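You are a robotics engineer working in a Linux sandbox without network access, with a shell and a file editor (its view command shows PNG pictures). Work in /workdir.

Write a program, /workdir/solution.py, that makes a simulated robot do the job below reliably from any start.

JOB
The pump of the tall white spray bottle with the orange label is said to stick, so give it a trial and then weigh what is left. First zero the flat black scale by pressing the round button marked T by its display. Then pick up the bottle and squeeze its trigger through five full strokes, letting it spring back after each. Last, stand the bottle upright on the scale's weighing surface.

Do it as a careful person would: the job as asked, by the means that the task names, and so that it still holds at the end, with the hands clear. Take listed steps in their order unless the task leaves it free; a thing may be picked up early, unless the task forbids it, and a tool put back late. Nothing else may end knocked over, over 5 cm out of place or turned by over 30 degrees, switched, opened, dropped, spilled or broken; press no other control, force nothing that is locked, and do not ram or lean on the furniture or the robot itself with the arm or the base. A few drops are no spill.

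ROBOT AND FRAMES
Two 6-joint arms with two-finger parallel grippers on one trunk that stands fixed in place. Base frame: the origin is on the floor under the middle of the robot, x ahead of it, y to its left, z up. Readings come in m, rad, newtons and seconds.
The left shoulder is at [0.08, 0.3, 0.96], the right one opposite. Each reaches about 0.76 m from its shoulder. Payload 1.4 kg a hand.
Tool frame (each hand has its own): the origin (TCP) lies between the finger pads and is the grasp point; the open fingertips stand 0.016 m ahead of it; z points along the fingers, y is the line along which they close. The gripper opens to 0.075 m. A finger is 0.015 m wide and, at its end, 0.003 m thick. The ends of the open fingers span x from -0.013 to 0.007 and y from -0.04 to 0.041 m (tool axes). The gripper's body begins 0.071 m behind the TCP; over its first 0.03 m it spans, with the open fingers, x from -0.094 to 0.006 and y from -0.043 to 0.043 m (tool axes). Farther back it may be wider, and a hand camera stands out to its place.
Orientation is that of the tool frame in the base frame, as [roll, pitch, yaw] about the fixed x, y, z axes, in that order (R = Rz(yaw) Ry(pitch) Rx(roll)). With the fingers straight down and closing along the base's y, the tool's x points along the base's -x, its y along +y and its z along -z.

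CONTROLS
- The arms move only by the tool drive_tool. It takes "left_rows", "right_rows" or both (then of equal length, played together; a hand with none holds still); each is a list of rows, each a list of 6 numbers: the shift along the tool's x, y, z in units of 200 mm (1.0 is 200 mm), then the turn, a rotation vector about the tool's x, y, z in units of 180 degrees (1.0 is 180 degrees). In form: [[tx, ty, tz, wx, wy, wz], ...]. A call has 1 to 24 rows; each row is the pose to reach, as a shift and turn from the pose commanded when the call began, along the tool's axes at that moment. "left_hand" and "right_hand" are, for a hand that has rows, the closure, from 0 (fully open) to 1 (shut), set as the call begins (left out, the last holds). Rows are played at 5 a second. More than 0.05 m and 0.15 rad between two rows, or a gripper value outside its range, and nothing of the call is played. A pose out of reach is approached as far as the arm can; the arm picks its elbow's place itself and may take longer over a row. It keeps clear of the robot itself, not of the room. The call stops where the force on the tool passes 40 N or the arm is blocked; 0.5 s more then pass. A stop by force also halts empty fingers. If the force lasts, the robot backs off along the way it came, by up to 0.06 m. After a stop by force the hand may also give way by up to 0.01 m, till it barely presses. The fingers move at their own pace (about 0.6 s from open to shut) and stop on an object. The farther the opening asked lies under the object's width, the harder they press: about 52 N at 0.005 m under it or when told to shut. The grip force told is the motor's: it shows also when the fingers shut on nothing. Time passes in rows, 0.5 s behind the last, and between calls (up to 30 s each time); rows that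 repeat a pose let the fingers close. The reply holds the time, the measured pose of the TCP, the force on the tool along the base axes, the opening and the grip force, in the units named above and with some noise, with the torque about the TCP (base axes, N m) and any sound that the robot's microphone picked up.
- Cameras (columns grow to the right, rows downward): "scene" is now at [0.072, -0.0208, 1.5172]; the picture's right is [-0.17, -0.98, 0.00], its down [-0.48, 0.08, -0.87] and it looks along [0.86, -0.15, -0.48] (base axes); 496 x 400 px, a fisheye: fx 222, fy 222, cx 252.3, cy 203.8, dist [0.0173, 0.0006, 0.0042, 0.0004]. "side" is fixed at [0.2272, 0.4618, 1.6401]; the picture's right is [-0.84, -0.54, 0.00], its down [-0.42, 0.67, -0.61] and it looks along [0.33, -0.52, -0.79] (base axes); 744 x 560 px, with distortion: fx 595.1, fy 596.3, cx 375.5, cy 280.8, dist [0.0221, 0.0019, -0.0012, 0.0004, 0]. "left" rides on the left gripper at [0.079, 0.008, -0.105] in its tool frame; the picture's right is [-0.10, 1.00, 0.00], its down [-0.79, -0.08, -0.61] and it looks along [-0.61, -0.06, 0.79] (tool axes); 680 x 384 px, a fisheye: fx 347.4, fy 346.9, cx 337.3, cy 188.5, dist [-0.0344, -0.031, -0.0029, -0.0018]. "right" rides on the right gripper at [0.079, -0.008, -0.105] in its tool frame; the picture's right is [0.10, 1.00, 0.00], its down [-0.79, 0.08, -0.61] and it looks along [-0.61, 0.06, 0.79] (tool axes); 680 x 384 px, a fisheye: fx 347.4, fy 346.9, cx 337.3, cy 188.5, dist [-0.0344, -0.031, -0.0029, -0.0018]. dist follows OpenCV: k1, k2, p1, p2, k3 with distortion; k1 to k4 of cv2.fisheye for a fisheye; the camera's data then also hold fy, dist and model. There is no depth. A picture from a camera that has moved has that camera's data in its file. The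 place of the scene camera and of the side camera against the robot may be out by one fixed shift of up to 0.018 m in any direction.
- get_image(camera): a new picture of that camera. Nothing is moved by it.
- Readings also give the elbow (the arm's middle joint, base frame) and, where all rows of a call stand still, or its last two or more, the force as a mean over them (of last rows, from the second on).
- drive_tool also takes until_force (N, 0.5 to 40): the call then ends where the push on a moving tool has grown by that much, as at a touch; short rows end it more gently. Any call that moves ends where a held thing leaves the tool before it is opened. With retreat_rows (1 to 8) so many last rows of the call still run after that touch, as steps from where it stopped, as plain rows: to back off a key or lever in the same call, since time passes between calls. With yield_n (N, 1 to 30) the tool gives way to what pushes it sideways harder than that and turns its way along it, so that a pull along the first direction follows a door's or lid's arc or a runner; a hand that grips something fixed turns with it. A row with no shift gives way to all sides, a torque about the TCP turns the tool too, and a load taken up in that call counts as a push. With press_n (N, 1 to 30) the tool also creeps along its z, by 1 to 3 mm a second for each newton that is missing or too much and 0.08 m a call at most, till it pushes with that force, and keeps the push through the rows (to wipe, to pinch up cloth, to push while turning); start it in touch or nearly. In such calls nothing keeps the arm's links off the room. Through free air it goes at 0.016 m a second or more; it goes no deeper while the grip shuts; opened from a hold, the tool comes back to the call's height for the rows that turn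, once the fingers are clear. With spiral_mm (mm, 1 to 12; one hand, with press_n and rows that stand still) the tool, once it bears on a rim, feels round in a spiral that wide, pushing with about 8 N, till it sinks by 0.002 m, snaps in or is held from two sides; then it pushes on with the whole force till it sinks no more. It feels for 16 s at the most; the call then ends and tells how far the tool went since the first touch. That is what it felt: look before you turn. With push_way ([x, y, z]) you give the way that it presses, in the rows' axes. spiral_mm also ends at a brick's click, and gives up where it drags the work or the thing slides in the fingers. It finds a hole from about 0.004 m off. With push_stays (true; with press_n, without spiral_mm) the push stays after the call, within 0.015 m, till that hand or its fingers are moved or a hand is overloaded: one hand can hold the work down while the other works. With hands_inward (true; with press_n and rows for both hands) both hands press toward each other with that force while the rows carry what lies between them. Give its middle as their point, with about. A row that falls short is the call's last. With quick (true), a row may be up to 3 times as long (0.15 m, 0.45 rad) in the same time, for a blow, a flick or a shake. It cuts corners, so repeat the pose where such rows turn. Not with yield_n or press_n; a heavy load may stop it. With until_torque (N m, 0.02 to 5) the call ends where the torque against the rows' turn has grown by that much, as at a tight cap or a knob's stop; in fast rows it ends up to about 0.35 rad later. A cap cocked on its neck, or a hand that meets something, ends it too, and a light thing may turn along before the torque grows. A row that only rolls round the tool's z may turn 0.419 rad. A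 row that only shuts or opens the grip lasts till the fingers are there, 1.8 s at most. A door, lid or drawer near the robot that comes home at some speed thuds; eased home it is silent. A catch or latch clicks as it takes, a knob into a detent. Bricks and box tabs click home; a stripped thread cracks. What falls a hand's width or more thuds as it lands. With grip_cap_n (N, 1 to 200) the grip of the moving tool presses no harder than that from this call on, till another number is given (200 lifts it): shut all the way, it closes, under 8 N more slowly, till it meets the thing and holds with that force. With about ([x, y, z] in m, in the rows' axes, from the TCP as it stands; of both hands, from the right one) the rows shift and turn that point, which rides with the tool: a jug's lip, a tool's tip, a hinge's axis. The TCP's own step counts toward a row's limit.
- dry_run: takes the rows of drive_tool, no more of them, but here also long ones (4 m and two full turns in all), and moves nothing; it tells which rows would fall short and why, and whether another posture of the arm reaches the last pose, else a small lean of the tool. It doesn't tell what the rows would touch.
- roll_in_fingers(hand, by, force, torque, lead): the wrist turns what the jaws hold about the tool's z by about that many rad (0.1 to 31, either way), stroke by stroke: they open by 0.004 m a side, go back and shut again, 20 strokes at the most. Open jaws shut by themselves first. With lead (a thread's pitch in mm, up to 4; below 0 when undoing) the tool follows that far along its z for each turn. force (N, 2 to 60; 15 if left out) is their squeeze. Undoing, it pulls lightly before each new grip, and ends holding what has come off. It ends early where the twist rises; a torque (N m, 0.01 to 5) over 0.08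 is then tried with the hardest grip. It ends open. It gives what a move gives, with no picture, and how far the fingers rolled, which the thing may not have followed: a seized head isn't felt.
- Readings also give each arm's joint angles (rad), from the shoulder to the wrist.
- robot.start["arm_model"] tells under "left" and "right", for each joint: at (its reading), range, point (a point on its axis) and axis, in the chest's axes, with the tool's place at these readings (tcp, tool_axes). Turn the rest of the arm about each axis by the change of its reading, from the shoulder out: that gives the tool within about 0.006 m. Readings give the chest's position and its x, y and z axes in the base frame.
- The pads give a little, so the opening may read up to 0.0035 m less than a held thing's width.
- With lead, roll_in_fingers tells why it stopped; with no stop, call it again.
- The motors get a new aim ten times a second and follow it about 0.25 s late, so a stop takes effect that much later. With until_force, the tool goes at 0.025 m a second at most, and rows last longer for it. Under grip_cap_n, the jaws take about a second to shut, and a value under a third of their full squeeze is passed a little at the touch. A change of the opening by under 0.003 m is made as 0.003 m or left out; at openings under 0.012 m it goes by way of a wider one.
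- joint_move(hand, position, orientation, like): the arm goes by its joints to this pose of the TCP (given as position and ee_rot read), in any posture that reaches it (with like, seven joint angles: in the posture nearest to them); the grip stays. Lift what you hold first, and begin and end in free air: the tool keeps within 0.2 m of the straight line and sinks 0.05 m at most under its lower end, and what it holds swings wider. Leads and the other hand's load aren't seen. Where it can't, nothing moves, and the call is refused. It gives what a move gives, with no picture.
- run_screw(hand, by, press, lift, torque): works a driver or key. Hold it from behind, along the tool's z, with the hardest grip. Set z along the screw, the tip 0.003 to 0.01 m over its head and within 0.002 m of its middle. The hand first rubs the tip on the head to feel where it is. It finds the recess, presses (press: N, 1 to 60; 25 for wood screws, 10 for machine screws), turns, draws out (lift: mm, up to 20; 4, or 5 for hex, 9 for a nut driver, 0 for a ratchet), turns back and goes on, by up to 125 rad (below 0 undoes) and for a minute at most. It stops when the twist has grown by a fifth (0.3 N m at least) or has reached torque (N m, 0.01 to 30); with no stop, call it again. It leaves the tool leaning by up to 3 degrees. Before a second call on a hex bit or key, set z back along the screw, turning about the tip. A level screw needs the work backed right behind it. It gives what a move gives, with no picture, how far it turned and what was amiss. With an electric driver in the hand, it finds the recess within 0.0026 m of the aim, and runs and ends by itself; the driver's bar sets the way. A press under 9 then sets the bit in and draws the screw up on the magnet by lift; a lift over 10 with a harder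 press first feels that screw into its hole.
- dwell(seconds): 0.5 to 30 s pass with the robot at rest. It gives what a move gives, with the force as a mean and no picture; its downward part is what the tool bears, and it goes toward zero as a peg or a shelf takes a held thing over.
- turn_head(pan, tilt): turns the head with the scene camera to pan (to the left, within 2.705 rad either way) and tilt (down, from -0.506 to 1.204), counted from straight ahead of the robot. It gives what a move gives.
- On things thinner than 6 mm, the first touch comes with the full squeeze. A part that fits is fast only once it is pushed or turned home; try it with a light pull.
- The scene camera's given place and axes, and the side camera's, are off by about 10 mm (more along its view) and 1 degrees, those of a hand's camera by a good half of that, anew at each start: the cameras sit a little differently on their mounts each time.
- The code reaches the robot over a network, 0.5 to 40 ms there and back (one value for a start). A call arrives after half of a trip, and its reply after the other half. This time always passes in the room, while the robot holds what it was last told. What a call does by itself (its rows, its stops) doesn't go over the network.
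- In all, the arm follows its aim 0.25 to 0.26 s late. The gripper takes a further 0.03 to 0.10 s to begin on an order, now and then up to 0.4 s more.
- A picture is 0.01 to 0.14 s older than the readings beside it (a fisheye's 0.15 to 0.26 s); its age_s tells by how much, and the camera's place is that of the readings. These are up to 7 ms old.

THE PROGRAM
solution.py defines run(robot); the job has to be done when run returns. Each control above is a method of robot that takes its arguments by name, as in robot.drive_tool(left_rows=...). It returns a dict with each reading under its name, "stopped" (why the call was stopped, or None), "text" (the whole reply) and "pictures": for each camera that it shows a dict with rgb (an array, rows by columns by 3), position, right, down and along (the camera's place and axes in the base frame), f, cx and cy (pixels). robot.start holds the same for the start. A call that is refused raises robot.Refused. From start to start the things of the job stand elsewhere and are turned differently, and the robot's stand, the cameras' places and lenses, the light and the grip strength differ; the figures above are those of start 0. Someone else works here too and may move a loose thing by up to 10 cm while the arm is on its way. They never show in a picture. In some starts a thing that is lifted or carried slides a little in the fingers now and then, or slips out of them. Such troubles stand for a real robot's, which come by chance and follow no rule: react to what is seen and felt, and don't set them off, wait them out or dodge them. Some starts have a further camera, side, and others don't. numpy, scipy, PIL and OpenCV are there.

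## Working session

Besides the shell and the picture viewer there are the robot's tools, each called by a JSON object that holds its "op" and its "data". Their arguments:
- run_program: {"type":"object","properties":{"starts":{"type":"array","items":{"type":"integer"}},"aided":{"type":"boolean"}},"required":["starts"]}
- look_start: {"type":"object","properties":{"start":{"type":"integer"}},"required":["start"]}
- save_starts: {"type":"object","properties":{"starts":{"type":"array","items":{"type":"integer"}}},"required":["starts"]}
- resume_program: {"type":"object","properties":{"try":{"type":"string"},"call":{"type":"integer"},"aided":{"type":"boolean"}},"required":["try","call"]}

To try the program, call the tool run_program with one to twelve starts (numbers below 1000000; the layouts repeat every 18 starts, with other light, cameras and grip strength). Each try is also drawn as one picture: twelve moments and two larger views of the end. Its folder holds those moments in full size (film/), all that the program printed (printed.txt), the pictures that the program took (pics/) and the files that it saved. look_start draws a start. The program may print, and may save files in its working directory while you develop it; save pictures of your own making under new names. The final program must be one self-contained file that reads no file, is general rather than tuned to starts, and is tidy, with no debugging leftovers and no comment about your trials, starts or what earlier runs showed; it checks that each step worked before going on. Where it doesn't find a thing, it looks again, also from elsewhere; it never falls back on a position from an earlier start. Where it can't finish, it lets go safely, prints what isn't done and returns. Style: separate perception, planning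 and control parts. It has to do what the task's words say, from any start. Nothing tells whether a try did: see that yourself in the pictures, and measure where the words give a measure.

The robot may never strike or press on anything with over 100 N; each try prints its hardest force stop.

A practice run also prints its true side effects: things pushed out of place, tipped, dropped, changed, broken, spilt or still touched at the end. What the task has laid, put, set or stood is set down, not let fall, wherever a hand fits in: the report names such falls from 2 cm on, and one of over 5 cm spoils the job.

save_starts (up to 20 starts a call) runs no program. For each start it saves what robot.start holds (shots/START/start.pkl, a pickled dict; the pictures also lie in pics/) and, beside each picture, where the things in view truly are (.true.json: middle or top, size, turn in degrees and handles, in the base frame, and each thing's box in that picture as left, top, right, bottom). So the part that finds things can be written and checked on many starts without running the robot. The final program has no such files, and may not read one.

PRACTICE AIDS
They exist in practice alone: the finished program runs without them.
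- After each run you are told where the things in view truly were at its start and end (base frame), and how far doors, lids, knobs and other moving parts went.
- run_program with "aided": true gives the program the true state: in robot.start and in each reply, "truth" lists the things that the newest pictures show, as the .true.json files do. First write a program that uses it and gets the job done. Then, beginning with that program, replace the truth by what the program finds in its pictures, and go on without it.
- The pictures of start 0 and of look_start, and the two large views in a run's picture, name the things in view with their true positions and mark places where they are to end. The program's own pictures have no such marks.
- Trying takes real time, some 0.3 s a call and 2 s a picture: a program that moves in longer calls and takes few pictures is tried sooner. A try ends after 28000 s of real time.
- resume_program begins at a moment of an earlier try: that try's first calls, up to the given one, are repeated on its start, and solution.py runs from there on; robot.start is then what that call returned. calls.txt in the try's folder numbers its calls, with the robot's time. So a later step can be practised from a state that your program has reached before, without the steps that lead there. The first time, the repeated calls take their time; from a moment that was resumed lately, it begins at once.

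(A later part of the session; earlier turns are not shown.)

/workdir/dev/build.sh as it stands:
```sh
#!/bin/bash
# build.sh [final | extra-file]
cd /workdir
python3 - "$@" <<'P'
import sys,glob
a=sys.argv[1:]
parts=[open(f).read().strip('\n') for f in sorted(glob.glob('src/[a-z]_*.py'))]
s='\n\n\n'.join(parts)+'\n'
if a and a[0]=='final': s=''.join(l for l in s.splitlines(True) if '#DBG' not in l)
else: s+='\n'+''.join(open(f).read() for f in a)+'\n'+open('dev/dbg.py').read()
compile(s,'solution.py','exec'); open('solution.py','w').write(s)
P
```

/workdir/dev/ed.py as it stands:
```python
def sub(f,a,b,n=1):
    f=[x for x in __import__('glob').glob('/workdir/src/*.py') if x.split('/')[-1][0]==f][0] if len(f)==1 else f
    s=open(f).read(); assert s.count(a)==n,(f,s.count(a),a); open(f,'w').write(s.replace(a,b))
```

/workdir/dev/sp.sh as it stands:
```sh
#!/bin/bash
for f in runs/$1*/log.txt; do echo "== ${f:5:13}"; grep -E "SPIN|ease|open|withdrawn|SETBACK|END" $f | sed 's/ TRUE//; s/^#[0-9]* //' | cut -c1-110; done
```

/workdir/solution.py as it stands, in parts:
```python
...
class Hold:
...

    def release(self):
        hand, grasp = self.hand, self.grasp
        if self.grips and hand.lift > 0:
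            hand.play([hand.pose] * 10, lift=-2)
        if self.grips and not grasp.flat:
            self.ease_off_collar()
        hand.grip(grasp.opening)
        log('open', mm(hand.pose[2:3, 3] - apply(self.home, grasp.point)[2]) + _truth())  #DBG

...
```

{"op": "run_program", "data": {"starts": [659,515,13,504,412], "aided": true}}

```text
start 659: the program ran to its end; ended at 81 s after 50 calls; force stops 0; side effects: none; picture: runs/039_start659/film.png
truly, at the start (base frame, m): parts scale tare button middle [0.529, 0.045, 0.879], slid to -0.0 (shut 0.0, open 0.002); spray bottle middle [0.556, -0.068, 0.995], turned 10.0 degrees; spray bottle trigger middle [0.519, -0.075, 1.085], turned to -0.0 degrees (shut 0.0, open 20.0); parts scale pan top [0.633, 0.1, 0.878], turned -90.0 degrees; big nut middle [0.55, 0.48, 0.864], turned -50.0 degrees; long bolt middle [0.591, 0.531, 0.865], turned 20.0 degrees; parts scale middle [0.615, 0.1, 0.869], turned -90.0 degrees; big nut middle [0.642, 0.505, 0.864], turned -70.0 degrees; big nut middle [0.66, 0.485, 0.864], turned -90.0 degrees; wire brush middle [0.756, 0.27, 0.88], turned -88.0 degrees; long bolt middle [0.647, 0.568, 0.865], turned -138.0 degrees; right workbench drawer middle [0.729, -0.369, 0.735], slid to 0.0 (shut 0.0, open 0.544); left workbench drawer middle [0.729, 0.369, 0.735], slid to 0.0 (shut 0.0, open 0.544); long bolt middle [0.698, 0.518, 0.865], turned -98.0 degrees; cross screwdriver middle [0.775, -0.38, 0.875], turned 98.0 degrees; vice screw bar middle [0.41, 0.7, 0.906], turned to 0.0 degrees (shut 0.0, open 200.0)
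truly, at the end (base frame, m): parts scale tare button middle [0.529, 0.045, 0.879], slid to -0.0 (shut 0.0, open 0.002); spray bottle middle [0.57, -0.05, 0.995], turned 98.0 degrees; spray bottle trigger middle [0.575, -0.087, 1.085], turned to -0.0 degrees (shut 0.0, open 20.0); parts scale pan top [0.633, 0.1, 0.878], turned -90.0 degrees; big nut middle [0.55, 0.48, 0.864], turned -50.0 degrees; parts scale middle [0.615, 0.1, 0.869], turned -90.0 degrees; long bolt middle [0.591, 0.531, 0.865], turned 20.0 degrees; big nut middle [0.642, 0.505, 0.864], turned -70.0 degrees; big nut middle [0.66, 0.485, 0.864], turned -90.0 degrees; hammer middle [0.798, -0.09, 0.876], turned -93.0 degrees; vice screw bar middle [0.41, 0.7, 0.906], turned to 0.0 degrees (shut 0.0, open 200.0); vice jaw middle [0.485, 0.7, 0.93], slid to 0.0 (shut 0.0, open 0.08)
truly, parts that move: parts scale tare button slides from 0 (shut) to 2 (open) mm: -0 at the start, -0 to -0 on the way, -0 at the end; spray bottle trigger turns from 0 (shut) to 20 (open) degrees: -0 at the start, -0 to -0 on the way, -0 at the end; right workbench drawer slides from 0 (shut) to 544 (open) mm: 0 at the start, 0 to 0 on the way, 0 at the end; left workbench drawer slides from 0 (shut) to 544 (open) mm: 0 at the start, 0 to 0 on the way, 0 at the end; vice screw bar turns from 0 (shut) to 200 (open) degrees: 0 at the start, 0 to 0 on the way, 0 at the end; vice jaw slides from 0 (shut) to 80 (open) mm: 0 at the start, 0 to 0 on the way, 0 at the end; bracket bolt turns from 0 (shut) to 200 (open) degrees: 0 at the start, 0 to 0 on the way, 0 at the end; started nail slides from 0 (shut) to 24 (open) mm: 0 at the start, 0 to 0 on the way, 0 at the end
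calls 50 t=81 cpu=27

start 515: the program ran to its end; ended at 77 s after 43 calls; force stops 0; side effects: none; picture: runs/039_start515/film.png
truly, at the start (base frame, m): parts scale tare button middle [0.529, 0.045, 0.879], slid to -0.0 (shut 0.0, open 0.002); spray bottle middle [0.556, -0.068, 0.995], turned 10.0 degrees; spray bottle trigger middle [0.519, -0.075, 1.085], turned to -0.0 degrees (shut 0.0, open 20.0); parts scale pan top [0.633, 0.1, 0.878], turned -90.0 degrees; big nut middle [0.55, 0.48, 0.864], turned -50.0 degrees; parts scale middle [0.615, 0.1, 0.869], turned -90.0 degrees; long bolt middle [0.591, 0.531, 0.865], turned 20.0 degrees; big nut middle [0.642, 0.505, 0.864], turned -70.0 degrees; big nut middle [0.66, 0.485, 0.864], turned -90.0 degrees; wire brush middle [0.756, 0.27, 0.88], turned -88.0 degrees; right workbench drawer middle [0.729, -0.369, 0.735], slid to 0.0 (shut 0.0, open 0.544); left workbench drawer middle [0.729, 0.369, 0.735], slid to 0.0 (shut 0.0, open 0.544); long bolt middle [0.647, 0.568, 0.865], turned -138.0 degrees; long bolt middle [0.698, 0.518, 0.865], turned -98.0 degrees; cross screwdriver middle [0.775, -0.38, 0.875], turned 98.0 degrees; hammer middle [0.798, -0.09, 0.876], turned -93.0 degrees
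truly, at the end (base frame, m): parts scale tare button middle [0.529, 0.045, 0.879], slid to -0.0 (shut 0.0, open 0.002); spray bottle middle [0.567, -0.061, 0.995], turned 101.0 degrees; spray bottle trigger middle [0.574, -0.097, 1.085], turned to -0.0 degrees (shut 0.0, open 20.0); parts scale pan top [0.633, 0.1, 0.878], turned -90.0 degrees; big nut middle [0.55, 0.48, 0.864], turned -50.0 degrees; parts scale middle [0.615, 0.1, 0.869], turned -90.0 degrees; long bolt middle [0.591, 0.531, 0.865], turned 20.0 degrees; vice screw bar middle [0.41, 0.7, 0.906], turned to 0.0 degrees (shut 0.0, open 200.0); hammer middle [0.798, -0.09, 0.876], turned -93.0 degrees; vice jaw middle [0.485, 0.7, 0.93], slid to 0.0 (shut 0.0, open 0.08)
truly, parts that move: parts scale tare button slides from 0 (shut) to 2 (open) mm: -0 at the start, -0 to -0 on the way, -0 at the end; spray bottle trigger turns from 0 (shut) to 20 (open) degrees: -0 at the start, -0 to -0 on the way, -0 at the end; right workbench drawer slides from 0 (shut) to 544 (open) mm: 0 at the start, 0 to 0 on the way, 0 at the end; left workbench drawer slides from 0 (shut) to 544 (open) mm: 0 at the start, 0 to 0 on the way, 0 at the end; vice jaw slides from 0 (shut) to 80 (open) mm: 0 at the start, 0 to 0 on the way, 0 at the end; vice screw bar turns from 0 (shut) to 200 (open) degrees: 0 at the start, 0 to 0 on the way, 0 at the end; bracket bolt turns from 0 (shut) to 200 (open) degrees: 0 at the start, 0 to 0 on the way, 0 at the end; started nail slides from 0 (shut) to 24 (open) mm: 0 at the start, 0 to 0 on the way, 0 at the end
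calls 43 t=77 cpu=25

start 13: the program ran to its end; ended at 168 s after 91 calls; force stops 0; side effects: none; picture: runs/039_start13/film.png
truly, at the start (base frame, m): parts scale tare button middle [0.579, 0.045, 0.879], slid to -0.0 (shut 0.0, open 0.002); spray bottle middle [0.568, -0.063, 0.995], turned -64.0 degrees; spray bottle trigger middle [0.552, -0.03, 1.085], turned to -0.0 degrees (shut 0.0, open 20.0); parts scale pan top [0.683, 0.1, 0.878], turned -90.0 degrees; long bolt middle [0.641, 0.531, 0.865], turned 20.0 degrees; parts scale middle [0.665, 0.1, 0.869], turned -90.0 degrees; big nut middle [0.692, 0.505, 0.864], turned -70.0 degrees; long bolt middle [0.697, 0.568, 0.865], turned -138.0 degrees; long bolt middle [0.748, 0.518, 0.865], turned -98.0 degrees; wire brush middle [0.806, 0.27, 0.88], turned -88.0 degrees; right workbench drawer middle [0.779, -0.369, 0.735], slid to 0.0 (shut 0.0, open 0.544); left workbench drawer middle [0.779, 0.369, 0.735], slid to 0.0 (shut 0.0, open 0.544); vice jaw middle [0.535, 0.7, 0.93], slid to 0.0 (shut 0.0, open 0.08); cross screwdriver middle [0.825, -0.38, 0.875], turned 98.0 degrees
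truly, at the end (base frame, m): parts scale tare button middle [0.579, 0.045, 0.879], slid to -0.0 (shut 0.0, open 0.002); spray bottle middle [0.62, -0.065, 0.995], turned 169.0 degrees; spray bottle trigger middle [0.656, -0.072, 1.085], turned to -0.0 degrees (shut 0.0, open 20.0); parts scale pan top [0.683, 0.1, 0.878], turned -90.0 degrees; big nut middle [0.6, 0.48, 0.864], turned -50.0 degrees; parts scale middle [0.665, 0.1, 0.869], turned -90.0 degrees; long bolt middle [0.641, 0.531, 0.865], turned 20.0 degrees; vice screw bar middle [0.46, 0.7, 0.906], turned to 0.0 degrees (shut 0.0, open 200.0)
truly, parts that move: parts scale tare button slides from 0 (shut) to 2 (open) mm: -0 at the start, -0 to -0 on the way, -0 at the end; spray bottle trigger turns from 0 (shut) to 20 (open) degrees: -0 at the start, -0 to -0 on the way, -0 at the end; right workbench drawer slides from 0 (shut) to 544 (open) mm: 0 at the start, 0 to 0 on the way, 0 at the end; left workbench drawer slides from 0 (shut) to 544 (open) mm: 0 at the start, 0 to 0 on the way, 0 at the end; vice jaw slides from 0 (shut) to 80 (open) mm: 0 at the start, 0 to 0 on the way, 0 at the end; vice screw bar turns from 0 (shut) to 200 (open) degrees: 0 at the start, 0 to 0 on the way, 0 at the end; started screw turns from 0 (shut) to 1656 (open) degrees: 0 at the start, 0 to 0 on the way, 0 at the end; started nail slides from 0 (shut) to 24 (open) mm: 0 at the start, 0 to 0 on the way, 0 at the end
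calls 91 t=168 cpu=51

start 504: the program ran to its end; ended at 74 s after 47 calls; force stops 0; side effects: none; picture: runs/039_start504/film.png
truly, at the start (base frame, m): parts scale tare button middle [0.579, 0.045, 0.879], slid to -0.0 (shut 0.0, open 0.002); spray bottle middle [0.587, -0.079, 0.995], turned 82.0 degrees; spray bottle trigger middle [0.582, -0.116, 1.085], turned to -0.0 degrees (shut 0.0, open 20.0); parts scale pan top [0.683, 0.1, 0.878], turned -90.0 degrees; big nut middle [0.6, 0.48, 0.864], turned -50.0 degrees; long bolt middle [0.641, 0.531, 0.865], turned 20.0 degrees; parts scale middle [0.665, 0.1, 0.869], turned -90.0 degrees; big nut middle [0.692, 0.505, 0.864], turned -70.0 degrees; big nut middle [0.71, 0.485, 0.864], turned -90.0 degrees; vice screw bar middle [0.46, 0.7, 0.906], turned to 0.0 degrees (shut 0.0, open 200.0); long bolt middle [0.697, 0.568, 0.865], turned -138.0 degrees; right workbench drawer middle [0.779, -0.369, 0.735], slid to 0.0 (shut 0.0, open 0.544); wire brush middle [0.806, 0.27, 0.88], turned -88.0 degrees; long bolt middle [0.748, 0.518, 0.865], turned -98.0 degrees; left workbench drawer middle [0.779, 0.369, 0.735], slid to 0.0 (shut 0.0, open 0.544); vice jaw middle [0.535, 0.7, 0.93], slid to 0.0 (shut 0.0, open 0.08)
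truly, at the end (base frame, m): parts scale tare button middle [0.579, 0.045, 0.879], slid to -0.0 (shut 0.0, open 0.002); spray bottle middle [0.601, -0.077, 0.995], turned 145.0 degrees; spray bottle trigger middle [0.631, -0.098, 1.085], turned to -0.0 degrees (shut 0.0, open 20.0); parts scale pan top [0.683, 0.1, 0.878], turned -90.0 degrees; big nut middle [0.6, 0.48, 0.864], turned -50.0 degrees; parts scale middle [0.665, 0.1, 0.869], turned -90.0 degrees; long bolt middle [0.641, 0.531, 0.865], turned 20.0 degrees; vice screw bar middle [0.46, 0.7, 0.906], turned to 0.0 degrees (shut 0.0, open 200.0)
truly, parts that move: parts scale tare button slides from 0 (shut) to 2 (open) mm: -0 at the start, -0 to -0 on the way, -0 at the end; spray bottle trigger turns from 0 (shut) to 20 (open) degrees: -0 at the start, -0 to -0 on the way, -0 at the end; vice screw bar turns from 0 (shut) to 200 (open) degrees: 0 at the start, 0 to 0 on the way, 0 at the end; right workbench drawer slides from 0 (shut) to 544 (open) mm: 0 at the start, 0 to 0 on the way, 0 at the end; left workbench drawer slides from 0 (shut) to 544 (open) mm: 0 at the start, 0 to 0 on the way, 0 at the end; vice jaw slides from 0 (shut) to 80 (open) mm: 0 at the start, 0 to 0 on the way, 0 at the end; bracket bolt turns from 0 (shut) to 200 (open) degrees: 0 at the start, 0 to 0 on the way, 0 at the end; started screw turns from 0 (shut) to 1656 (open) degrees: 0 at the start, 0 to 0 on the way, 0 at the end
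calls 47 t=74 cpu=26

start 412: the program ran to its end; ended at 130 s after 73 calls; force stops 0; side effects: none; picture: runs/039_start412/film.png
truly, at the start (base frame, m): parts scale tare button middle [0.579, 0.095, 0.879], slid to -0.0 (shut 0.0, open 0.002); spray bottle middle [0.572, -0.087, 0.995], turned 1.0 degrees; spray bottle trigger middle [0.535, -0.088, 1.085], turned to -0.0 degrees (shut 0.0, open 20.0); parts scale pan top [0.683, 0.15, 0.878], turned -90.0 degrees; big nut middle [0.6, 0.53, 0.864], turned -50.0 degrees; parts scale middle [0.665, 0.15, 0.869], turned -90.0 degrees; long bolt middle [0.641, 0.581, 0.865], turned 20.0 degrees; big nut middle [0.692, 0.555, 0.864], turned -70.0 degrees; big nut middle [0.71, 0.535, 0.864], turned -90.0 degrees; right workbench drawer middle [0.779, -0.319, 0.735], slid to 0.0 (shut 0.0, open 0.544); wire brush middle [0.806, 0.32, 0.88], turned -88.0 degrees; left workbench drawer middle [0.779, 0.419, 0.735], slid to 0.0 (shut 0.0, open 0.544); cross screwdriver middle [0.825, -0.33, 0.875], turned 98.0 degrees; long bolt middle [0.697, 0.618, 0.865], turned -138.0 degrees; long bolt middle [0.748, 0.568, 0.865], turned -98.0 degrees
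truly, at the end (base frame, m): parts scale tare button middle [0.579, 0.095, 0.879], slid to -0.0 (shut 0.0, open 0.002); spray bottle middle [0.605, -0.092, 0.995], turned 142.0 degrees; spray bottle trigger middle [0.634, -0.115, 1.085], turned to -0.0 degrees (shut 0.0, open 20.0); parts scale pan top [0.683, 0.15, 0.878], turned -90.0 degrees; big nut middle [0.6, 0.53, 0.864], turned -50.0 degrees; parts scale middle [0.665, 0.15, 0.869], turned -90.0 degrees
truly, parts that move: parts scale tare button slides from 0 (shut) to 2 (open) mm: -0 at the start, -0 to -0 on the way, -0 at the end; spray bottle trigger turns from 0 (shut) to 20 (open) degrees: -0 at the start, -0 to -0 on the way, -0 at the end; right workbench drawer slides from 0 (shut) to 544 (open) mm: 0 at the start, 0 to 0 on the way, 0 at the end; left workbench drawer slides from 0 (shut) to 544 (open) mm: 0 at the start, 0 to 0 on the way, 0 at the end; bracket bolt turns from 0 (shut) to 200 (open) degrees: 0 at the start, 0 to 0 on the way, 0 at the end; started nail slides from 0 (shut) to 24 (open) mm: 0 at the start, 0 to 0 on the way, 0 at the end; started screw turns from 0 (shut) to 1656 (open) degrees: 0 at the start, 0 to 0 on the way, 0 at the end
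calls 73 t=130 cpu=40
```

```bash
cd /workdir; cp dev/final_v2.py solution.py; dev/sp.sh 039
```

```text
== 039_start13/l
SPIN0 right False [20 -1][-40] [568 -63] y116 t0 f0 
SPIN3 [-2 1 3] [591 -64] y76 t0 f0 
ease [-1 -3 5] Fz=1 m=0.27 [591 -64] y76 t0 f0 
open [-4] [591 -64] y76 t0 f0 
withdrawn [-9] [591 -64] y76 t0 f0 
SPIN0 left False [21 0][-60] [591 -64] y76 t0 f0 
SPIN3 [-1 -0 3] [610 -66] y16 t2 f-1 
ease [-3 -6 8] Fz=-0 m=0.39 [607 -62] y20 t0 f0 
open [-4] [607 -62] y20 t0 f0 
withdrawn [11] [607 -62] y20 t0 f0 
SPIN0 right True [11 1][-30] [607 -62] y20 t0 f0 
SPIN3 [-0 -0 3] [620 -64] y-11 t0 f0 
open [1] [620 -65] y-11 t0 f0 
withdrawn [-6] [620 -65] y-11 t0 f0 
END  [620 -65] y-11 t0 f0
== 039_start412/
SPIN0 left False [22 -1][80] [571 -87] y-179 t0 f0 
SPIN3 [-1 -1 2] [599 -92] y-99 t1 f0 
ease [2 -5 4] Fz=0 m=0.25 [595 -91] y-100 t0 f0 
open [-8] [595 -91] y-100 t0 f0 
withdrawn [6] [595 -91] y-100 t0 f0 
SPIN0 right False [21 -0][60] [595 -91] y-100 t0 f0 
SPIN3 [-0 0 5] [613 -89] y-40 t4 f-2 
ease [4 -3 7] Fz=2 m=0.30 [609 -88] y-40 t2 f-1 
ease [3 -6 -0] Fz=0 m=0.34 [605 -92] y-38 t0 f0 
open [-4] [605 -92] y-38 t0 f0 
withdrawn [2] [605 -92] y-38 t0 f0 
END  [605 -92] y-38 t0 f0
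== 039_start504/
SPIN0 right False [20 1][60] [587 -79] y-98 t0 f0 
SPIN3 [0 -1 5] [611 -74] y-37 t4 f-2 
ease [5 -6 5] Fz=1 m=0.36 [607 -72] y-37 t3 f-1 
ease [5 1 -2] Fz=-1 m=0.29 [601 -77] y-34 t0 f0 
ease [4 1 -1] Fz=-1 m=0.29 [601 -77] y-34 t0 f0 
ease [3 -6 -1] Fz=-1 m=0.32 [601 -77] y-35 t0 f0 
open [-3] [601 -77] y-35 t0 f0 
withdrawn [-2] [601 -77] y-35 t0 f0 
END  [601 -77] y-35 t0 f0
== 039_start515/
SPIN0 left False [8 2][90] [556 -68] y-170 t0 f0 
SPIN3 [-1 -5 4] [574 -70] y-80 t4 f-2 
ease [6 10 4] Fz=-1 m=0.22 [572 -65] y-80 t2 f-1 
ease [6 -9 2] Fz=2 m=0.18 [575 -61] y-80 t3 f-1 
ease [-0 -4 0] Fz=-2 m=0.14 [567 -61] y-79 t0 f0 
open [-3] [567 -61] y-79 t0 f0 
withdrawn [-4] [567 -61] y-79 t0 f0 
END  [567 -61] y-79 t0 f0
== 039_start659/
SPIN0 left False [11 1][90] [556 -69] y-170 t0 f0 
SPIN3 [-0 -2 3] [576 -66] y-80 t6 f-2 
ease [5 -1 5] Fz=-0 m=0.31 [575 -60] y-80 t4 f-2 
ease [5 -0 -0] Fz=1 m=0.27 [574 -58] y-80 t3 f-1 
ease [7 0 -5] Fz=-2 m=0.25 [574 -54] y-80 t1 f-1 
ease [5 5 0] Fz=-3 m=0.27 [572 -52] y-80 t0 f0 
ease [5 2 1] Fz=-1 m=0.28 [574 -50] y-80 t1 f0 
open [-3] [571 -50] y-82 t0 f0 
withdrawn [1] [570 -50] y-82 t0 f0 
END  [570 -50] y-82 t0 f0
```

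```bash
cd /workdir; python3 - <<'E'
exec(open('dev/ed.py').read())
sub('g','''    def release(self):
        hand, grasp = self.hand, self.grasp
''','''    def release(self):
        """Stop lifting, and open the fingers."""
        hand, grasp = self.hand, self.grasp
''')
E
dev/build.sh final; cp solution.py dev/final_v3.py; md5sum solution.py; awk 'length>120' solution.py; grep -nE "DBG|log\(|shot\(|_truth|open\(" solution.py | grep -v "np.log"; python3 -m pyflakes solution.py 2>&1 | head; diff dev/final_v2.py solution.py
```

```text
16bf6f9064f5f4d94babb612e54ba263  solution.py
python3.13: No module named pyflakes
1130a1131
>     SPINNING_LIFT = 4       # about half of the bottle's weight
1163,1165c1164,1169
<     def spin(self, place):
<         """Turn the bottle while it stands."""
<         self.hand.move(place @ inverse(self.held), pace=self.hand.CAREFUL, trim=self.unloaded)
---
>     def spin(self, tool):
>         """Turn the bottle while it stands, bearing enough of its weight for its foot to slide along."""
>         hand = self.hand
>         hand.play([hand.pose] * 4, lift=self.SPINNING_LIFT, trim=self.unloaded)
>         hand.move(tool, pace=hand.CAREFUL, trim=self.unloaded)
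>         hand.play([tool] * 6, lift=0, trim=self.unloaded)
1207c1211
<         """Open the fingers; at the collar, centre them on it before they open fully beside the trigger."""
---
>         """Stop lifting, and open the fingers."""
1212,1219c1216
<             bottle = self.bottle
<             hand.grip(grasp.width + 0.012)
<             for _ in range(3):
<                 bottle = recognise(hand.look(), BOTTLE, bottle, 0.012)
<                 centred = pose(apply(bottle, grasp.point), hand.pose[:3, :3])
<                 if np.linalg.norm((centred - hand.pose)[:3, 3]) < 0.005:
<                     break
<                 hand.settle(centred, 0.003)
---
>             self.ease_off_collar()
1221a1219,1231
>     def ease_off_collar(self):
>         """Loosen the fingers, lower them clear of the head, and follow the collar until it does not lean on them."""
>         hand, gripped = self.hand, apply(self.held, BOTTLE.pivot)
>         axes, height = hand.pose[:3, :3], apply(self.home, self.grasp.point)[2] - 0.005
>         hand.grip(self.grasp.width + 0.012)
>         for _ in range(5):
>             view = hand.look()
>             fit = best_fit(view, BOTTLE, self.bottle, 0.012)
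>             _, across, along = np.clip(apply(inverse(hand.pose) @ fit.pose, BOTTLE.pivot) - gripped, -0.015, 0.015)
>             hand.settle(pose([*apply(hand.pose, (0, across, along))[:2], height], axes), 0.003)
>             if abs(across) < 0.0035 and abs(along) < 0.008:
>                 return
> 
1389c1399
<             hold.spin(moved_like(hold.home, self.bottle, stand))
---
>             hold.spin(moved_like(hand.pose, self.bottle, stand))
```

{"op": "run_program", "data": {"starts": [666,668,670,674,677,679,680,682]}}

```text
start 666: the program ran to its end; ended at 230 s after 142 calls; force stops 0; side effects: none; picture: runs/040_start666/film.png
truly, at the start (base frame, m): parts scale tare button middle [0.579, 0.045, 0.879], slid to -0.0 (shut 0.0, open 0.002); spray bottle middle [0.587, -0.079, 0.995], turned 82.0 degrees; spray bottle trigger middle [0.582, -0.116, 1.085], turned to -0.0 degrees (shut 0.0, open 20.0); parts scale pan top [0.683, 0.1, 0.878], turned -90.0 degrees; big nut middle [0.6, 0.48, 0.864], turned -50.0 degrees; long bolt middle [0.641, 0.531, 0.865], turned 20.0 degrees; parts scale middle [0.665, 0.1, 0.869], turned -90.0 degrees; big nut middle [0.692, 0.505, 0.864], turned -70.0 degrees; big nut middle [0.71, 0.485, 0.864], turned -90.0 degrees; vice screw bar middle [0.46, 0.7, 0.906], turned to 0.0 degrees (shut 0.0, open 200.0); long bolt middle [0.697, 0.568, 0.865], turned -138.0 degrees; right workbench drawer middle [0.779, -0.369, 0.735], slid to 0.0 (shut 0.0, open 0.544); wire brush middle [0.806, 0.27, 0.88], turned -88.0 degrees; long bolt middle [0.748, 0.518, 0.865], turned -98.0 degrees; left workbench drawer middle [0.779, 0.369, 0.735], slid to 0.0 (shut 0.0, open 0.544); vice jaw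 middle [0.535, 0.7, 0.93], slid to 0.0 (shut 0.0, open 0.08)
truly, at the end (base frame, m): parts scale tare button middle [0.579, 0.045, 0.879], slid to -0.0 (shut 0.0, open 0.002); spray bottle middle [0.688, 0.105, 1.013], turned 172.0 degrees; spray bottle trigger middle [0.724, 0.099, 1.103], turned to -0.0 degrees (shut 0.0, open 20.0); parts scale pan top [0.683, 0.1, 0.878], turned -90.0 degrees; big nut middle [0.6, 0.48, 0.864], turned -50.0 degrees; long bolt middle [0.641, 0.531, 0.865], turned 20.0 degrees; parts scale middle [0.665, 0.1, 0.869], turned -90.0 degrees
truly, parts that move: parts scale tare button slides from 0 (shut) to 2 (open) mm: -0 at the start, -0 to 2 on the way, -0 at the end; spray bottle trigger turns from 0 (shut) to 20 (open) degrees: -0 at the start, -0 to 20 on the way, -0 at the end; vice screw bar turns from 0 (shut) to 200 (open) degrees: 0 at the start, 0 to 0 on the way, 0 at the end; right workbench drawer slides from 0 (shut) to 544 (open) mm: 0 at the start, 0 to 0 on the way, 0 at the end; left workbench drawer slides from 0 (shut) to 544 (open) mm: 0 at the start, 0 to 0 on the way, 0 at the end; vice jaw slides from 0 (shut) to 80 (open) mm: 0 at the start, 0 to 0 on the way, 0 at the end; bracket bolt turns from 0 (shut) to 200 (open) degrees: 0 at the start, 0 to 0 on the way, 0 at the end; started nail slides from 0 (shut) to 24 (open) mm: 0 at the start, 0 to 0 on the way, 0 at the end
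Done.

start 668: the program ran to its end; ended at 307 s after 182 calls; force stops 0; side effects: none; picture: runs/040_start668/film.png
truly, at the start (base frame, m): parts scale tare button middle [0.529, 0.045, 0.879], slid to -0.0 (shut 0.0, open 0.002); spray bottle middle [0.611, -0.135, 0.995], turned -24.0 degrees; spray bottle trigger middle [0.577, -0.12, 1.085], turned to -0.0 degrees (shut 0.0, open 20.0); parts scale pan top [0.633, 0.1, 0.878], turned -90.0 degrees; big nut middle [0.55, 0.48, 0.864], turned -50.0 degrees; parts scale middle [0.615, 0.1, 0.869], turned -90.0 degrees; long bolt middle [0.591, 0.531, 0.865], turned 20.0 degrees; big nut middle [0.642, 0.505, 0.864], turned -70.0 degrees; big nut middle [0.66, 0.485, 0.864], turned -90.0 degrees; wire brush middle [0.756, 0.27, 0.88], turned -88.0 degrees; right workbench drawer middle [0.729, -0.369, 0.735], slid to 0.0 (shut 0.0, open 0.544); left workbench drawer middle [0.729, 0.369, 0.735], slid to 0.0 (shut 0.0, open 0.544); long bolt middle [0.647, 0.568, 0.865], turned -138.0 degrees; long bolt middle [0.698, 0.518, 0.865], turned -98.0 degrees; cross screwdriver middle [0.775, -0.38, 0.875], turned 98.0 degrees; hammer middle [0.798, -0.09, 0.876], turned -93.0 degrees
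truly, at the end (base frame, m): parts scale tare button middle [0.529, 0.045, 0.879], slid to -0.0 (shut 0.0, open 0.002); spray bottle middle [0.636, 0.103, 1.013], turned 161.0 degrees; spray bottle trigger middle [0.67, 0.091, 1.103], turned to -0.0 degrees (shut 0.0, open 20.0); parts scale pan top [0.633, 0.1, 0.878], turned -90.0 degrees; big nut middle [0.55, 0.48, 0.864], turned -50.0 degrees; parts scale middle [0.615, 0.1, 0.869], turned -90.0 degrees; long bolt middle [0.591, 0.531, 0.865], turned 20.0 degrees; big nut middle [0.642, 0.505, 0.864], turned -70.0 degrees; big nut middle [0.66, 0.485, 0.864], turned -90.0 degrees
truly, parts that move: parts scale tare button slides from 0 (shut) to 2 (open) mm: -0 at the start, -0 to 2 on the way, -0 at the end; spray bottle trigger turns from 0 (shut) to 20 (open) degrees: -0 at the start, -0 to 20 on the way, -0 at the end; right workbench drawer slides from 0 (shut) to 544 (open) mm: 0 at the start, 0 to 0 on the way, 0 at the end; left workbench drawer slides from 0 (shut) to 544 (open) mm: 0 at the start, 0 to 0 on the way, 0 at the end; vice screw bar turns from 0 (shut) to 200 (open) degrees: 0 at the start, 0 to 0 on the way, 0 at the end; vice jaw slides from 0 (shut) to 80 (open) mm: 0 at the start, 0 to 0 on the way, 0 at the end; bracket bolt turns from 0 (shut) to 200 (open) degrees: 0 at the start, 0 to 0 on the way, 0 at the end; started nail slides from 0 (shut) to 24 (open) mm: 0 at the start, 0 to 0 on the way, 0 at the end
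Done.

start 670: the program ran to its end; ended at 304 s after 187 calls; force stops 0; side effects: none; picture: runs/040_start670/film.png
truly, at the start (base frame, m): parts scale tare button middle [0.529, 0.045, 0.879], slid to -0.0 (shut 0.0, open 0.002); spray bottle middle [0.566, -0.223, 0.995], turned 33.0 degrees; spray bottle trigger middle [0.535, -0.243, 1.085], turned to -0.0 degrees (shut 0.0, open 20.0); parts scale pan top [0.633, 0.1, 0.878], turned -90.0 degrees; big nut middle [0.55, 0.48, 0.864], turned -50.0 degrees; long bolt middle [0.591, 0.531, 0.865], turned 20.0 degrees; parts scale middle [0.615, 0.1, 0.869], turned -90.0 degrees; big nut middle [0.642, 0.505, 0.864], turned -70.0 degrees; big nut middle [0.66, 0.485, 0.864], turned -90.0 degrees; wire brush middle [0.756, 0.27, 0.88], turned -88.0 degrees; long bolt middle [0.647, 0.568, 0.865], turned -138.0 degrees; left workbench drawer middle [0.729, 0.369, 0.735], slid to 0.0 (shut 0.0, open 0.544); long bolt middle [0.698, 0.518, 0.865], turned -98.0 degrees; right workbench drawer middle [0.729, -0.369, 0.735], slid to 0.0 (shut 0.0, open 0.544); cross screwdriver middle [0.775, -0.38, 0.875], turned 98.0 degrees; vice screw bar middle [0.41, 0.7, 0.906], turned to 0.0 degrees (shut 0.0, open 200.0)
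truly, at the end (base frame, m): parts scale tare button middle [0.529, 0.045, 0.879], slid to -0.0 (shut 0.0, open 0.002); spray bottle middle [0.639, 0.103, 1.013], turned 161.0 degrees; spray bottle trigger middle [0.673, 0.091, 1.103], turned to -0.0 degrees (shut 0.0, open 20.0); parts scale pan top [0.633, 0.1, 0.878], turned -90.0 degrees; big nut middle [0.55, 0.48, 0.864], turned -50.0 degrees; parts scale middle [0.615, 0.1, 0.869], turned -90.0 degrees; long bolt middle [0.591, 0.531, 0.865], turned 20.0 degrees; big nut middle [0.642, 0.505, 0.864], turned -70.0 degrees; big nut middle [0.66, 0.485, 0.864], turned -90.0 degrees; vice screw bar middle [0.41, 0.7, 0.906], turned to 0.0 degrees (shut 0.0, open 200.0); vice jaw middle [0.485, 0.7, 0.93], slid to 0.0 (shut 0.0, open 0.08)
truly, parts that move: parts scale tare button slides from 0 (shut) to 2 (open) mm: -0 at the start, -0 to 2 on the way, -0 at the end; spray bottle trigger turns from 0 (shut) to 20 (open) degrees: -0 at the start, -0 to 20 on the way, -0 at the end; left workbench drawer slides from 0 (shut) to 544 (open) mm: 0 at the start, 0 to 0 on the way, 0 at the end; right workbench drawer slides from 0 (shut) to 544 (open) mm: 0 at the start, 0 to 0 on the way, 0 at the end; vice screw bar turns from 0 (shut) to 200 (open) degrees: 0 at the start, 0 to 0 on the way, 0 at the end; vice jaw slides from 0 (shut) to 80 (open) mm: 0 at the start, 0 to 0 on the way, 0 at the end; bracket bolt turns from 0 (shut) to 200 (open) degrees: 0 at the start, 0 to 0 on the way, 0 at the end; started nail slides from 0 (shut) to 24 (open) mm: 0 at the start, 0 to 0 on the way, 0 at the end
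Done.

start 674: the program ran to its end; ended at 372 s after 219 calls; force stops 0; side effects: none; picture: runs/040_start674/film.png
truly, at the start (base frame, m): parts scale tare button middle [0.579, 0.045, 0.879], slid to -0.0 (shut 0.0, open 0.002); spray bottle middle [0.655, -0.229, 0.995], turned -19.0 degrees; spray bottle trigger middle [0.62, -0.218, 1.085], turned to -0.0 degrees (shut 0.0, open 20.0); parts scale pan top [0.683, 0.1, 0.878], turned -90.0 degrees; big nut middle [0.6, 0.48, 0.864], turned -50.0 degrees; long bolt middle [0.641, 0.531, 0.865], turned 20.0 degrees; parts scale middle [0.665, 0.1, 0.869], turned -90.0 degrees; big nut middle [0.692, 0.505, 0.864], turned -70.0 degrees; big nut middle [0.71, 0.485, 0.864], turned -90.0 degrees; long bolt middle [0.697, 0.568, 0.865], turned -138.0 degrees; long bolt middle [0.748, 0.518, 0.865], turned -98.0 degrees; wire brush middle [0.806, 0.27, 0.88], turned -88.0 degrees; left workbench drawer middle [0.779, 0.369, 0.735], slid to 0.0 (shut 0.0, open 0.544); right workbench drawer middle [0.779, -0.369, 0.735], slid to 0.0 (shut 0.0, open 0.544); vice jaw middle [0.535, 0.7, 0.93], slid to 0.0 (shut 0.0, open 0.08); cross screwdriver middle [0.825, -0.38, 0.875], turned 98.0 degrees
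truly, at the end (base frame, m): parts scale tare button middle [0.579, 0.045, 0.879], slid to -0.0 (shut 0.0, open 0.002); spray bottle middle [0.688, 0.102, 1.013], turned 159.0 degrees; spray bottle trigger middle [0.722, 0.089, 1.103], turned to -0.0 degrees (shut 0.0, open 20.0); parts scale pan top [0.683, 0.1, 0.878], turned -90.0 degrees; big nut middle [0.6, 0.48, 0.864], turned -50.0 degrees; long bolt middle [0.641, 0.531, 0.865], turned 20.0 degrees; parts scale middle [0.665, 0.1, 0.869], turned -90.0 degrees
truly, parts that move: parts scale tare button slides from 0 (shut) to 2 (open) mm: -0 at the start, -0 to 2 on the way, -0 at the end; spray bottle trigger turns from 0 (shut) to 20 (open) degrees: -0 at the start, -0 to 20 on the way, -0 at the end; left workbench drawer slides from 0 (shut) to 544 (open) mm: 0 at the start, 0 to 0 on the way, 0 at the end; right workbench drawer slides from 0 (shut) to 544 (open) mm: 0 at the start, 0 to 0 on the way, 0 at the end; vice jaw slides from 0 (shut) to 80 (open) mm: 0 at the start, 0 to 0 on the way, 0 at the end; vice screw bar turns from 0 (shut) to 200 (open) degrees: 0 at the start, 0 to 0 on the way, 0 at the end; bracket bolt turns from 0 (shut) to 200 (open) degrees: 0 at the start, 0 to 0 on the way, 0 at the end; started screw turns from 0 (shut) to 1656 (open) degrees: 0 at the start, 0 to 0 on the way, 0 at the end
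Setback: the right arm was stopped: stopped in row 6 (right hand): the held thing left the tool; the commanded pose is now the measured one
Done.

start 677: the program ran to its end; ended at 258 s after 161 calls; force stops 0; side effects: none; picture: runs/040_start677/film.png
truly, at the start (base frame, m): parts scale tare button middle [0.529, 0.045, 0.879], slid to -0.0 (shut 0.0, open 0.002); spray bottle middle [0.556, -0.068, 0.995], turned 10.0 degrees; spray bottle trigger middle [0.519, -0.075, 1.085], turned to -0.0 degrees (shut 0.0, open 20.0); parts scale pan top [0.633, 0.1, 0.878], turned -90.0 degrees; big nut middle [0.55, 0.48, 0.864], turned -50.0 degrees; parts scale middle [0.615, 0.1, 0.869], turned -90.0 degrees; long bolt middle [0.591, 0.531, 0.865], turned 20.0 degrees; big nut middle [0.642, 0.505, 0.864], turned -70.0 degrees; big nut middle [0.66, 0.485, 0.864], turned -90.0 degrees; wire brush middle [0.756, 0.27, 0.88], turned -88.0 degrees; right workbench drawer middle [0.729, -0.369, 0.735], slid to 0.0 (shut 0.0, open 0.544); long bolt middle [0.647, 0.568, 0.865], turned -138.0 degrees; left workbench drawer middle [0.729, 0.369, 0.735], slid to 0.0 (shut 0.0, open 0.544); long bolt middle [0.698, 0.518, 0.865], turned -98.0 degrees; cross screwdriver middle [0.775, -0.38, 0.875], turned 98.0 degrees; vice screw bar middle [0.41, 0.7, 0.906], turned to 0.0 degrees (shut 0.0, open 200.0)
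truly, at the end (base frame, m): parts scale tare button middle [0.529, 0.045, 0.879], slid to -0.0 (shut 0.0, open 0.002); spray bottle middle [0.637, 0.103, 1.013], turned 173.0 degrees; spray bottle trigger middle [0.674, 0.098, 1.103], turned to -0.0 degrees (shut 0.0, open 20.0); parts scale pan top [0.633, 0.1, 0.878], turned -90.0 degrees; big nut middle [0.55, 0.48, 0.864], turned -50.0 degrees; parts scale middle [0.615, 0.1, 0.869], turned -90.0 degrees; long bolt middle [0.591, 0.531, 0.865], turned 20.0 degrees; big nut middle [0.642, 0.505, 0.864], turned -70.0 degrees; big nut middle [0.66, 0.485, 0.864], turned -90.0 degrees; vice screw bar middle [0.41, 0.7, 0.906], turned to 0.0 degrees (shut 0.0, open 200.0); vice jaw middle [0.485, 0.7, 0.93], slid to 0.0 (shut 0.0, open 0.08); long bolt middle [0.647, 0.568, 0.865], turned -138.0 degrees
truly, parts that move: parts scale tare button slides from 0 (shut) to 2 (open) mm: -0 at the start, -0 to 2 on the way, -0 at the end; spray bottle trigger turns from 0 (shut) to 20 (open) degrees: -0 at the start, -0 to 20 on the way, -0 at the end; right workbench drawer slides from 0 (shut) to 544 (open) mm: 0 at the start, 0 to 0 on the way, 0 at the end; left workbench drawer slides from 0 (shut) to 544 (open) mm: 0 at the start, 0 to 0 on the way, 0 at the end; vice screw bar turns from 0 (shut) to 200 (open) degrees: 0 at the start, 0 to 0 on the way, 0 at the end; vice jaw slides from 0 (shut) to 80 (open) mm: 0 at the start, 0 to 0 on the way, 0 at the end; bracket bolt turns from 0 (shut) to 200 (open) degrees: 0 at the start, 0 to 0 on the way, 0 at the end; started screw turns from 0 (shut) to 1656 (open) degrees: 0 at the start, 0 to 0 on the way, 0 at the end
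Done.

start 679: the program ran to its end; ended at 349 s after 195 calls; force stops 0; side effects: none; picture: runs/040_start679/film.png
truly, at the start (base frame, m): parts scale tare button middle [0.579, 0.045, 0.879], slid to -0.0 (shut 0.0, open 0.002); spray bottle middle [0.568, -0.063, 0.995], turned -64.0 degrees; spray bottle trigger middle [0.552, -0.03, 1.085], turned to -0.0 degrees (shut 0.0, open 20.0); parts scale pan top [0.683, 0.1, 0.878], turned -90.0 degrees; long bolt middle [0.641, 0.531, 0.865], turned 20.0 degrees; parts scale middle [0.665, 0.1, 0.869], turned -90.0 degrees; big nut middle [0.71, 0.485, 0.864], turned -90.0 degrees; long bolt middle [0.697, 0.568, 0.865], turned -138.0 degrees; long bolt middle [0.748, 0.518, 0.865], turned -98.0 degrees; wire brush middle [0.806, 0.27, 0.88], turned -88.0 degrees; right workbench drawer middle [0.779, -0.369, 0.735], slid to 0.0 (shut 0.0, open 0.544); left workbench drawer middle [0.779, 0.369, 0.735], slid to 0.0 (shut 0.0, open 0.544); vice jaw middle [0.535, 0.7, 0.93], slid to 0.0 (shut 0.0, open 0.08); cross screwdriver middle [0.825, -0.38, 0.875], turned 98.0 degrees
truly, at the end (base frame, m): parts scale tare button middle [0.579, 0.045, 0.879], slid to -0.0 (shut 0.0, open 0.002); spray bottle middle [0.687, 0.102, 1.013], turned 171.0 degrees; spray bottle trigger middle [0.723, 0.096, 1.103], turned to -0.0 degrees (shut 0.0, open 20.0); parts scale pan top [0.683, 0.1, 0.878], turned -90.0 degrees; big nut middle [0.6, 0.48, 0.864], turned -50.0 degrees; long bolt middle [0.641, 0.531, 0.865], turned 20.0 degrees; parts scale middle [0.665, 0.1, 0.869], turned -90.0 degrees
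truly, parts that move: parts scale tare button slides from 0 (shut) to 2 (open) mm: -0 at the start, -0 to 2 on the way, -0 at the end; spray bottle trigger turns from 0 (shut) to 20 (open) degrees: -0 at the start, -0 to 20 on the way, -0 at the end; right workbench drawer slides from 0 (shut) to 544 (open) mm: 0 at the start, 0 to 0 on the way, 0 at the end; left workbench drawer slides from 0 (shut) to 544 (open) mm: 0 at the start, 0 to 0 on the way, 0 at the end; vice jaw slides from 0 (shut) to 80 (open) mm: 0 at the start, 0 to 0 on the way, 0 at the end; vice screw bar turns from 0 (shut) to 200 (open) degrees: 0 at the start, 0 to 0 on the way, 0 at the end; bracket bolt turns from 0 (shut) to 200 (open) degrees: 0 at the start, 0 to 0 on the way, 0 at the end; started nail slides from 0 (shut) to 24 (open) mm: 0 at the start, 0 to 0 on the way, 0 at the end
Done.

start 680: the program ran to its end; ended at 302 s after 180 calls; force stops 0; side effects: none; picture: runs/040_start680/film.png
truly, at the start (base frame, m): parts scale tare button middle [0.529, -0.005, 0.879], slid to -0.0 (shut 0.0, open 0.002); spray bottle middle [0.554, -0.284, 0.995], turned -27.0 degrees; spray bottle trigger middle [0.521, -0.267, 1.085], turned to -0.0 degrees (shut 0.0, open 20.0); parts scale pan top [0.633, 0.05, 0.878], turned -90.0 degrees; big nut middle [0.55, 0.43, 0.864], turned -50.0 degrees; long bolt middle [0.591, 0.481, 0.865], turned 20.0 degrees; big nut middle [0.642, 0.455, 0.864], turned -70.0 degrees; big nut middle [0.66, 0.435, 0.864], turned -90.0 degrees; parts scale middle [0.615, 0.05, 0.869], turned -90.0 degrees; long bolt middle [0.647, 0.518, 0.865], turned -138.0 degrees; long bolt middle [0.698, 0.468, 0.865], turned -98.0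 degrees; vice jaw middle [0.485, 0.65, 0.93], slid to 0.0 (shut 0.0, open 0.08); left workbench drawer middle [0.729, 0.319, 0.735], slid to 0.0 (shut 0.0, open 0.544); wire brush middle [0.756, 0.22, 0.88], turned -88.0 degrees; long bolt middle [0.732, 0.498, 0.865], turned -76.0 degrees; sprocket middle [0.8, 0.46, 0.868], turned -90.0 degrees
truly, at the end (base frame, m): parts scale tare button middle [0.529, -0.005, 0.879], slid to -0.0 (shut 0.0, open 0.002); spray bottle middle [0.637, 0.05, 1.013], turned 160.0 degrees; spray bottle trigger middle [0.671, 0.037, 1.103], turned to -0.0 degrees (shut 0.0, open 20.0); parts scale pan top [0.633, 0.05, 0.878], turned -90.0 degrees; big nut middle [0.55, 0.43, 0.864], turned -50.0 degrees; long bolt middle [0.591, 0.481, 0.865], turned 20.0 degrees; big nut middle [0.642, 0.455, 0.864], turned -70.0 degrees; big nut middle [0.66, 0.435, 0.864], turned -90.0 degrees; parts scale middle [0.615, 0.05, 0.869], turned -90.0 degrees; long bolt middle [0.647, 0.518, 0.865], turned -138.0 degrees; long bolt middle [0.698, 0.468, 0.865], turned -98.0 degrees
truly, parts that move: parts scale tare button slides from 0 (shut) to 2 (open) mm: -0 at the start, -0 to 2 on the way, -0 at the end; spray bottle trigger turns from 0 (shut) to 20 (open) degrees: -0 at the start, -0 to 20 on the way, -0 at the end; vice jaw slides from 0 (shut) to 80 (open) mm: 0 at the start, 0 to 0 on the way, 0 at the end; left workbench drawer slides from 0 (shut) to 544 (open) mm: 0 at the start, 0 to 0 on the way, 0 at the end; vice screw bar turns from 0 (shut) to 200 (open) degrees: 0 at the start, 0 to 0 on the way, 0 at the end; started nail slides from 0 (shut) to 24 (open) mm: 0 at the start, 0 to 0 on the way, 0 at the end; bracket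 bolt turns from 0 (shut) to 200 (open) degrees: 0 at the start, 0 to 0 on the way, 0 at the end; started screw turns from 0 (shut) to 1656 (open) degrees: 0 at the start, 0 to 0 on the way, 0 at the end
Done.

start 682: the program ran to its end; ended at 298 s after 181 calls; force stops 0; side effects: none; picture: runs/040_start682/film.png
truly, at the start (base frame, m): parts scale tare button middle [0.579, 0.095, 0.879], slid to -0.0 (shut 0.0, open 0.002); spray bottle middle [0.572, -0.087, 0.995], turned 1.0 degrees; spray bottle trigger middle [0.535, -0.088, 1.085], turned to -0.0 degrees (shut 0.0, open 20.0); parts scale pan top [0.683, 0.15, 0.878], turned -90.0 degrees; parts scale middle [0.665, 0.15, 0.869], turned -90.0 degrees; big nut middle [0.6, 0.53, 0.864], turned -50.0 degrees; long bolt middle [0.641, 0.581, 0.865], turned 20.0 degrees; big nut middle [0.692, 0.555, 0.864], turned -70.0 degrees; big nut middle [0.71, 0.535, 0.864], turned -90.0 degrees; right workbench drawer middle [0.779, -0.319, 0.735], slid to 0.0 (shut 0.0, open 0.544); wire brush middle [0.806, 0.32, 0.88], turned -88.0 degrees; left workbench drawer middle [0.779, 0.419, 0.735], slid to 0.0 (shut 0.0, open 0.544); cross screwdriver middle [0.825, -0.33, 0.875], turned 98.0 degrees; long bolt middle [0.697, 0.618, 0.865], turned -138.0 degrees; long bolt middle [0.748, 0.568, 0.865], turned -98.0 degrees
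truly, at the end (base frame, m): parts scale tare button middle [0.579, 0.095, 0.879], slid to -0.0 (shut 0.0, open 0.002); spray bottle middle [0.689, 0.155, 1.013], turned 171.0 degrees; spray bottle trigger middle [0.725, 0.15, 1.103], turned to -0.0 degrees (shut 0.0, open 20.0); parts scale pan top [0.683, 0.15, 0.878], turned -90.0 degrees; big nut middle [0.6, 0.53, 0.864], turned -50.0 degrees; parts scale middle [0.665, 0.15, 0.869], turned -90.0 degrees
truly, parts that move: parts scale tare button slides from 0 (shut) to 2 (open) mm: -0 at the start, -0 to 2 on the way, -0 at the end; spray bottle trigger turns from 0 (shut) to 20 (open) degrees: -0 at the start, -0 to 20 on the way, -0 at the end; right workbench drawer slides from 0 (shut) to 544 (open) mm: 0 at the start, 0 to 0 on the way, 0 at the end; left workbench drawer slides from 0 (shut) to 544 (open) mm: 0 at the start, 0 to 0 on the way, 0 at the end; bracket bolt turns from 0 (shut) to 200 (open) degrees: 0 at the start, 0 to 0 on the way, 0 at the end; started nail slides from 0 (shut) to 24 (open) mm: 0 at the start, 0 to 0 on the way, 0 at the end; started screw turns from 0 (shut) to 1656 (open) degrees: 0 at the start, 0 to 0 on the way, 0 at the end; ultrasonic bath power button slides from 0 (shut) to 2 (open) mm: -0 at the start, -0 to -0 on the way, -0 at the end
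Done.
```

```bash
cd /workdir; md5sum solution.py dev/final_v3.py
```

```text
16bf6f9064f5f4d94babb612e54ba263  solution.py
16bf6f9064f5f4d94babb612e54ba263  dev/final_v3.py
```

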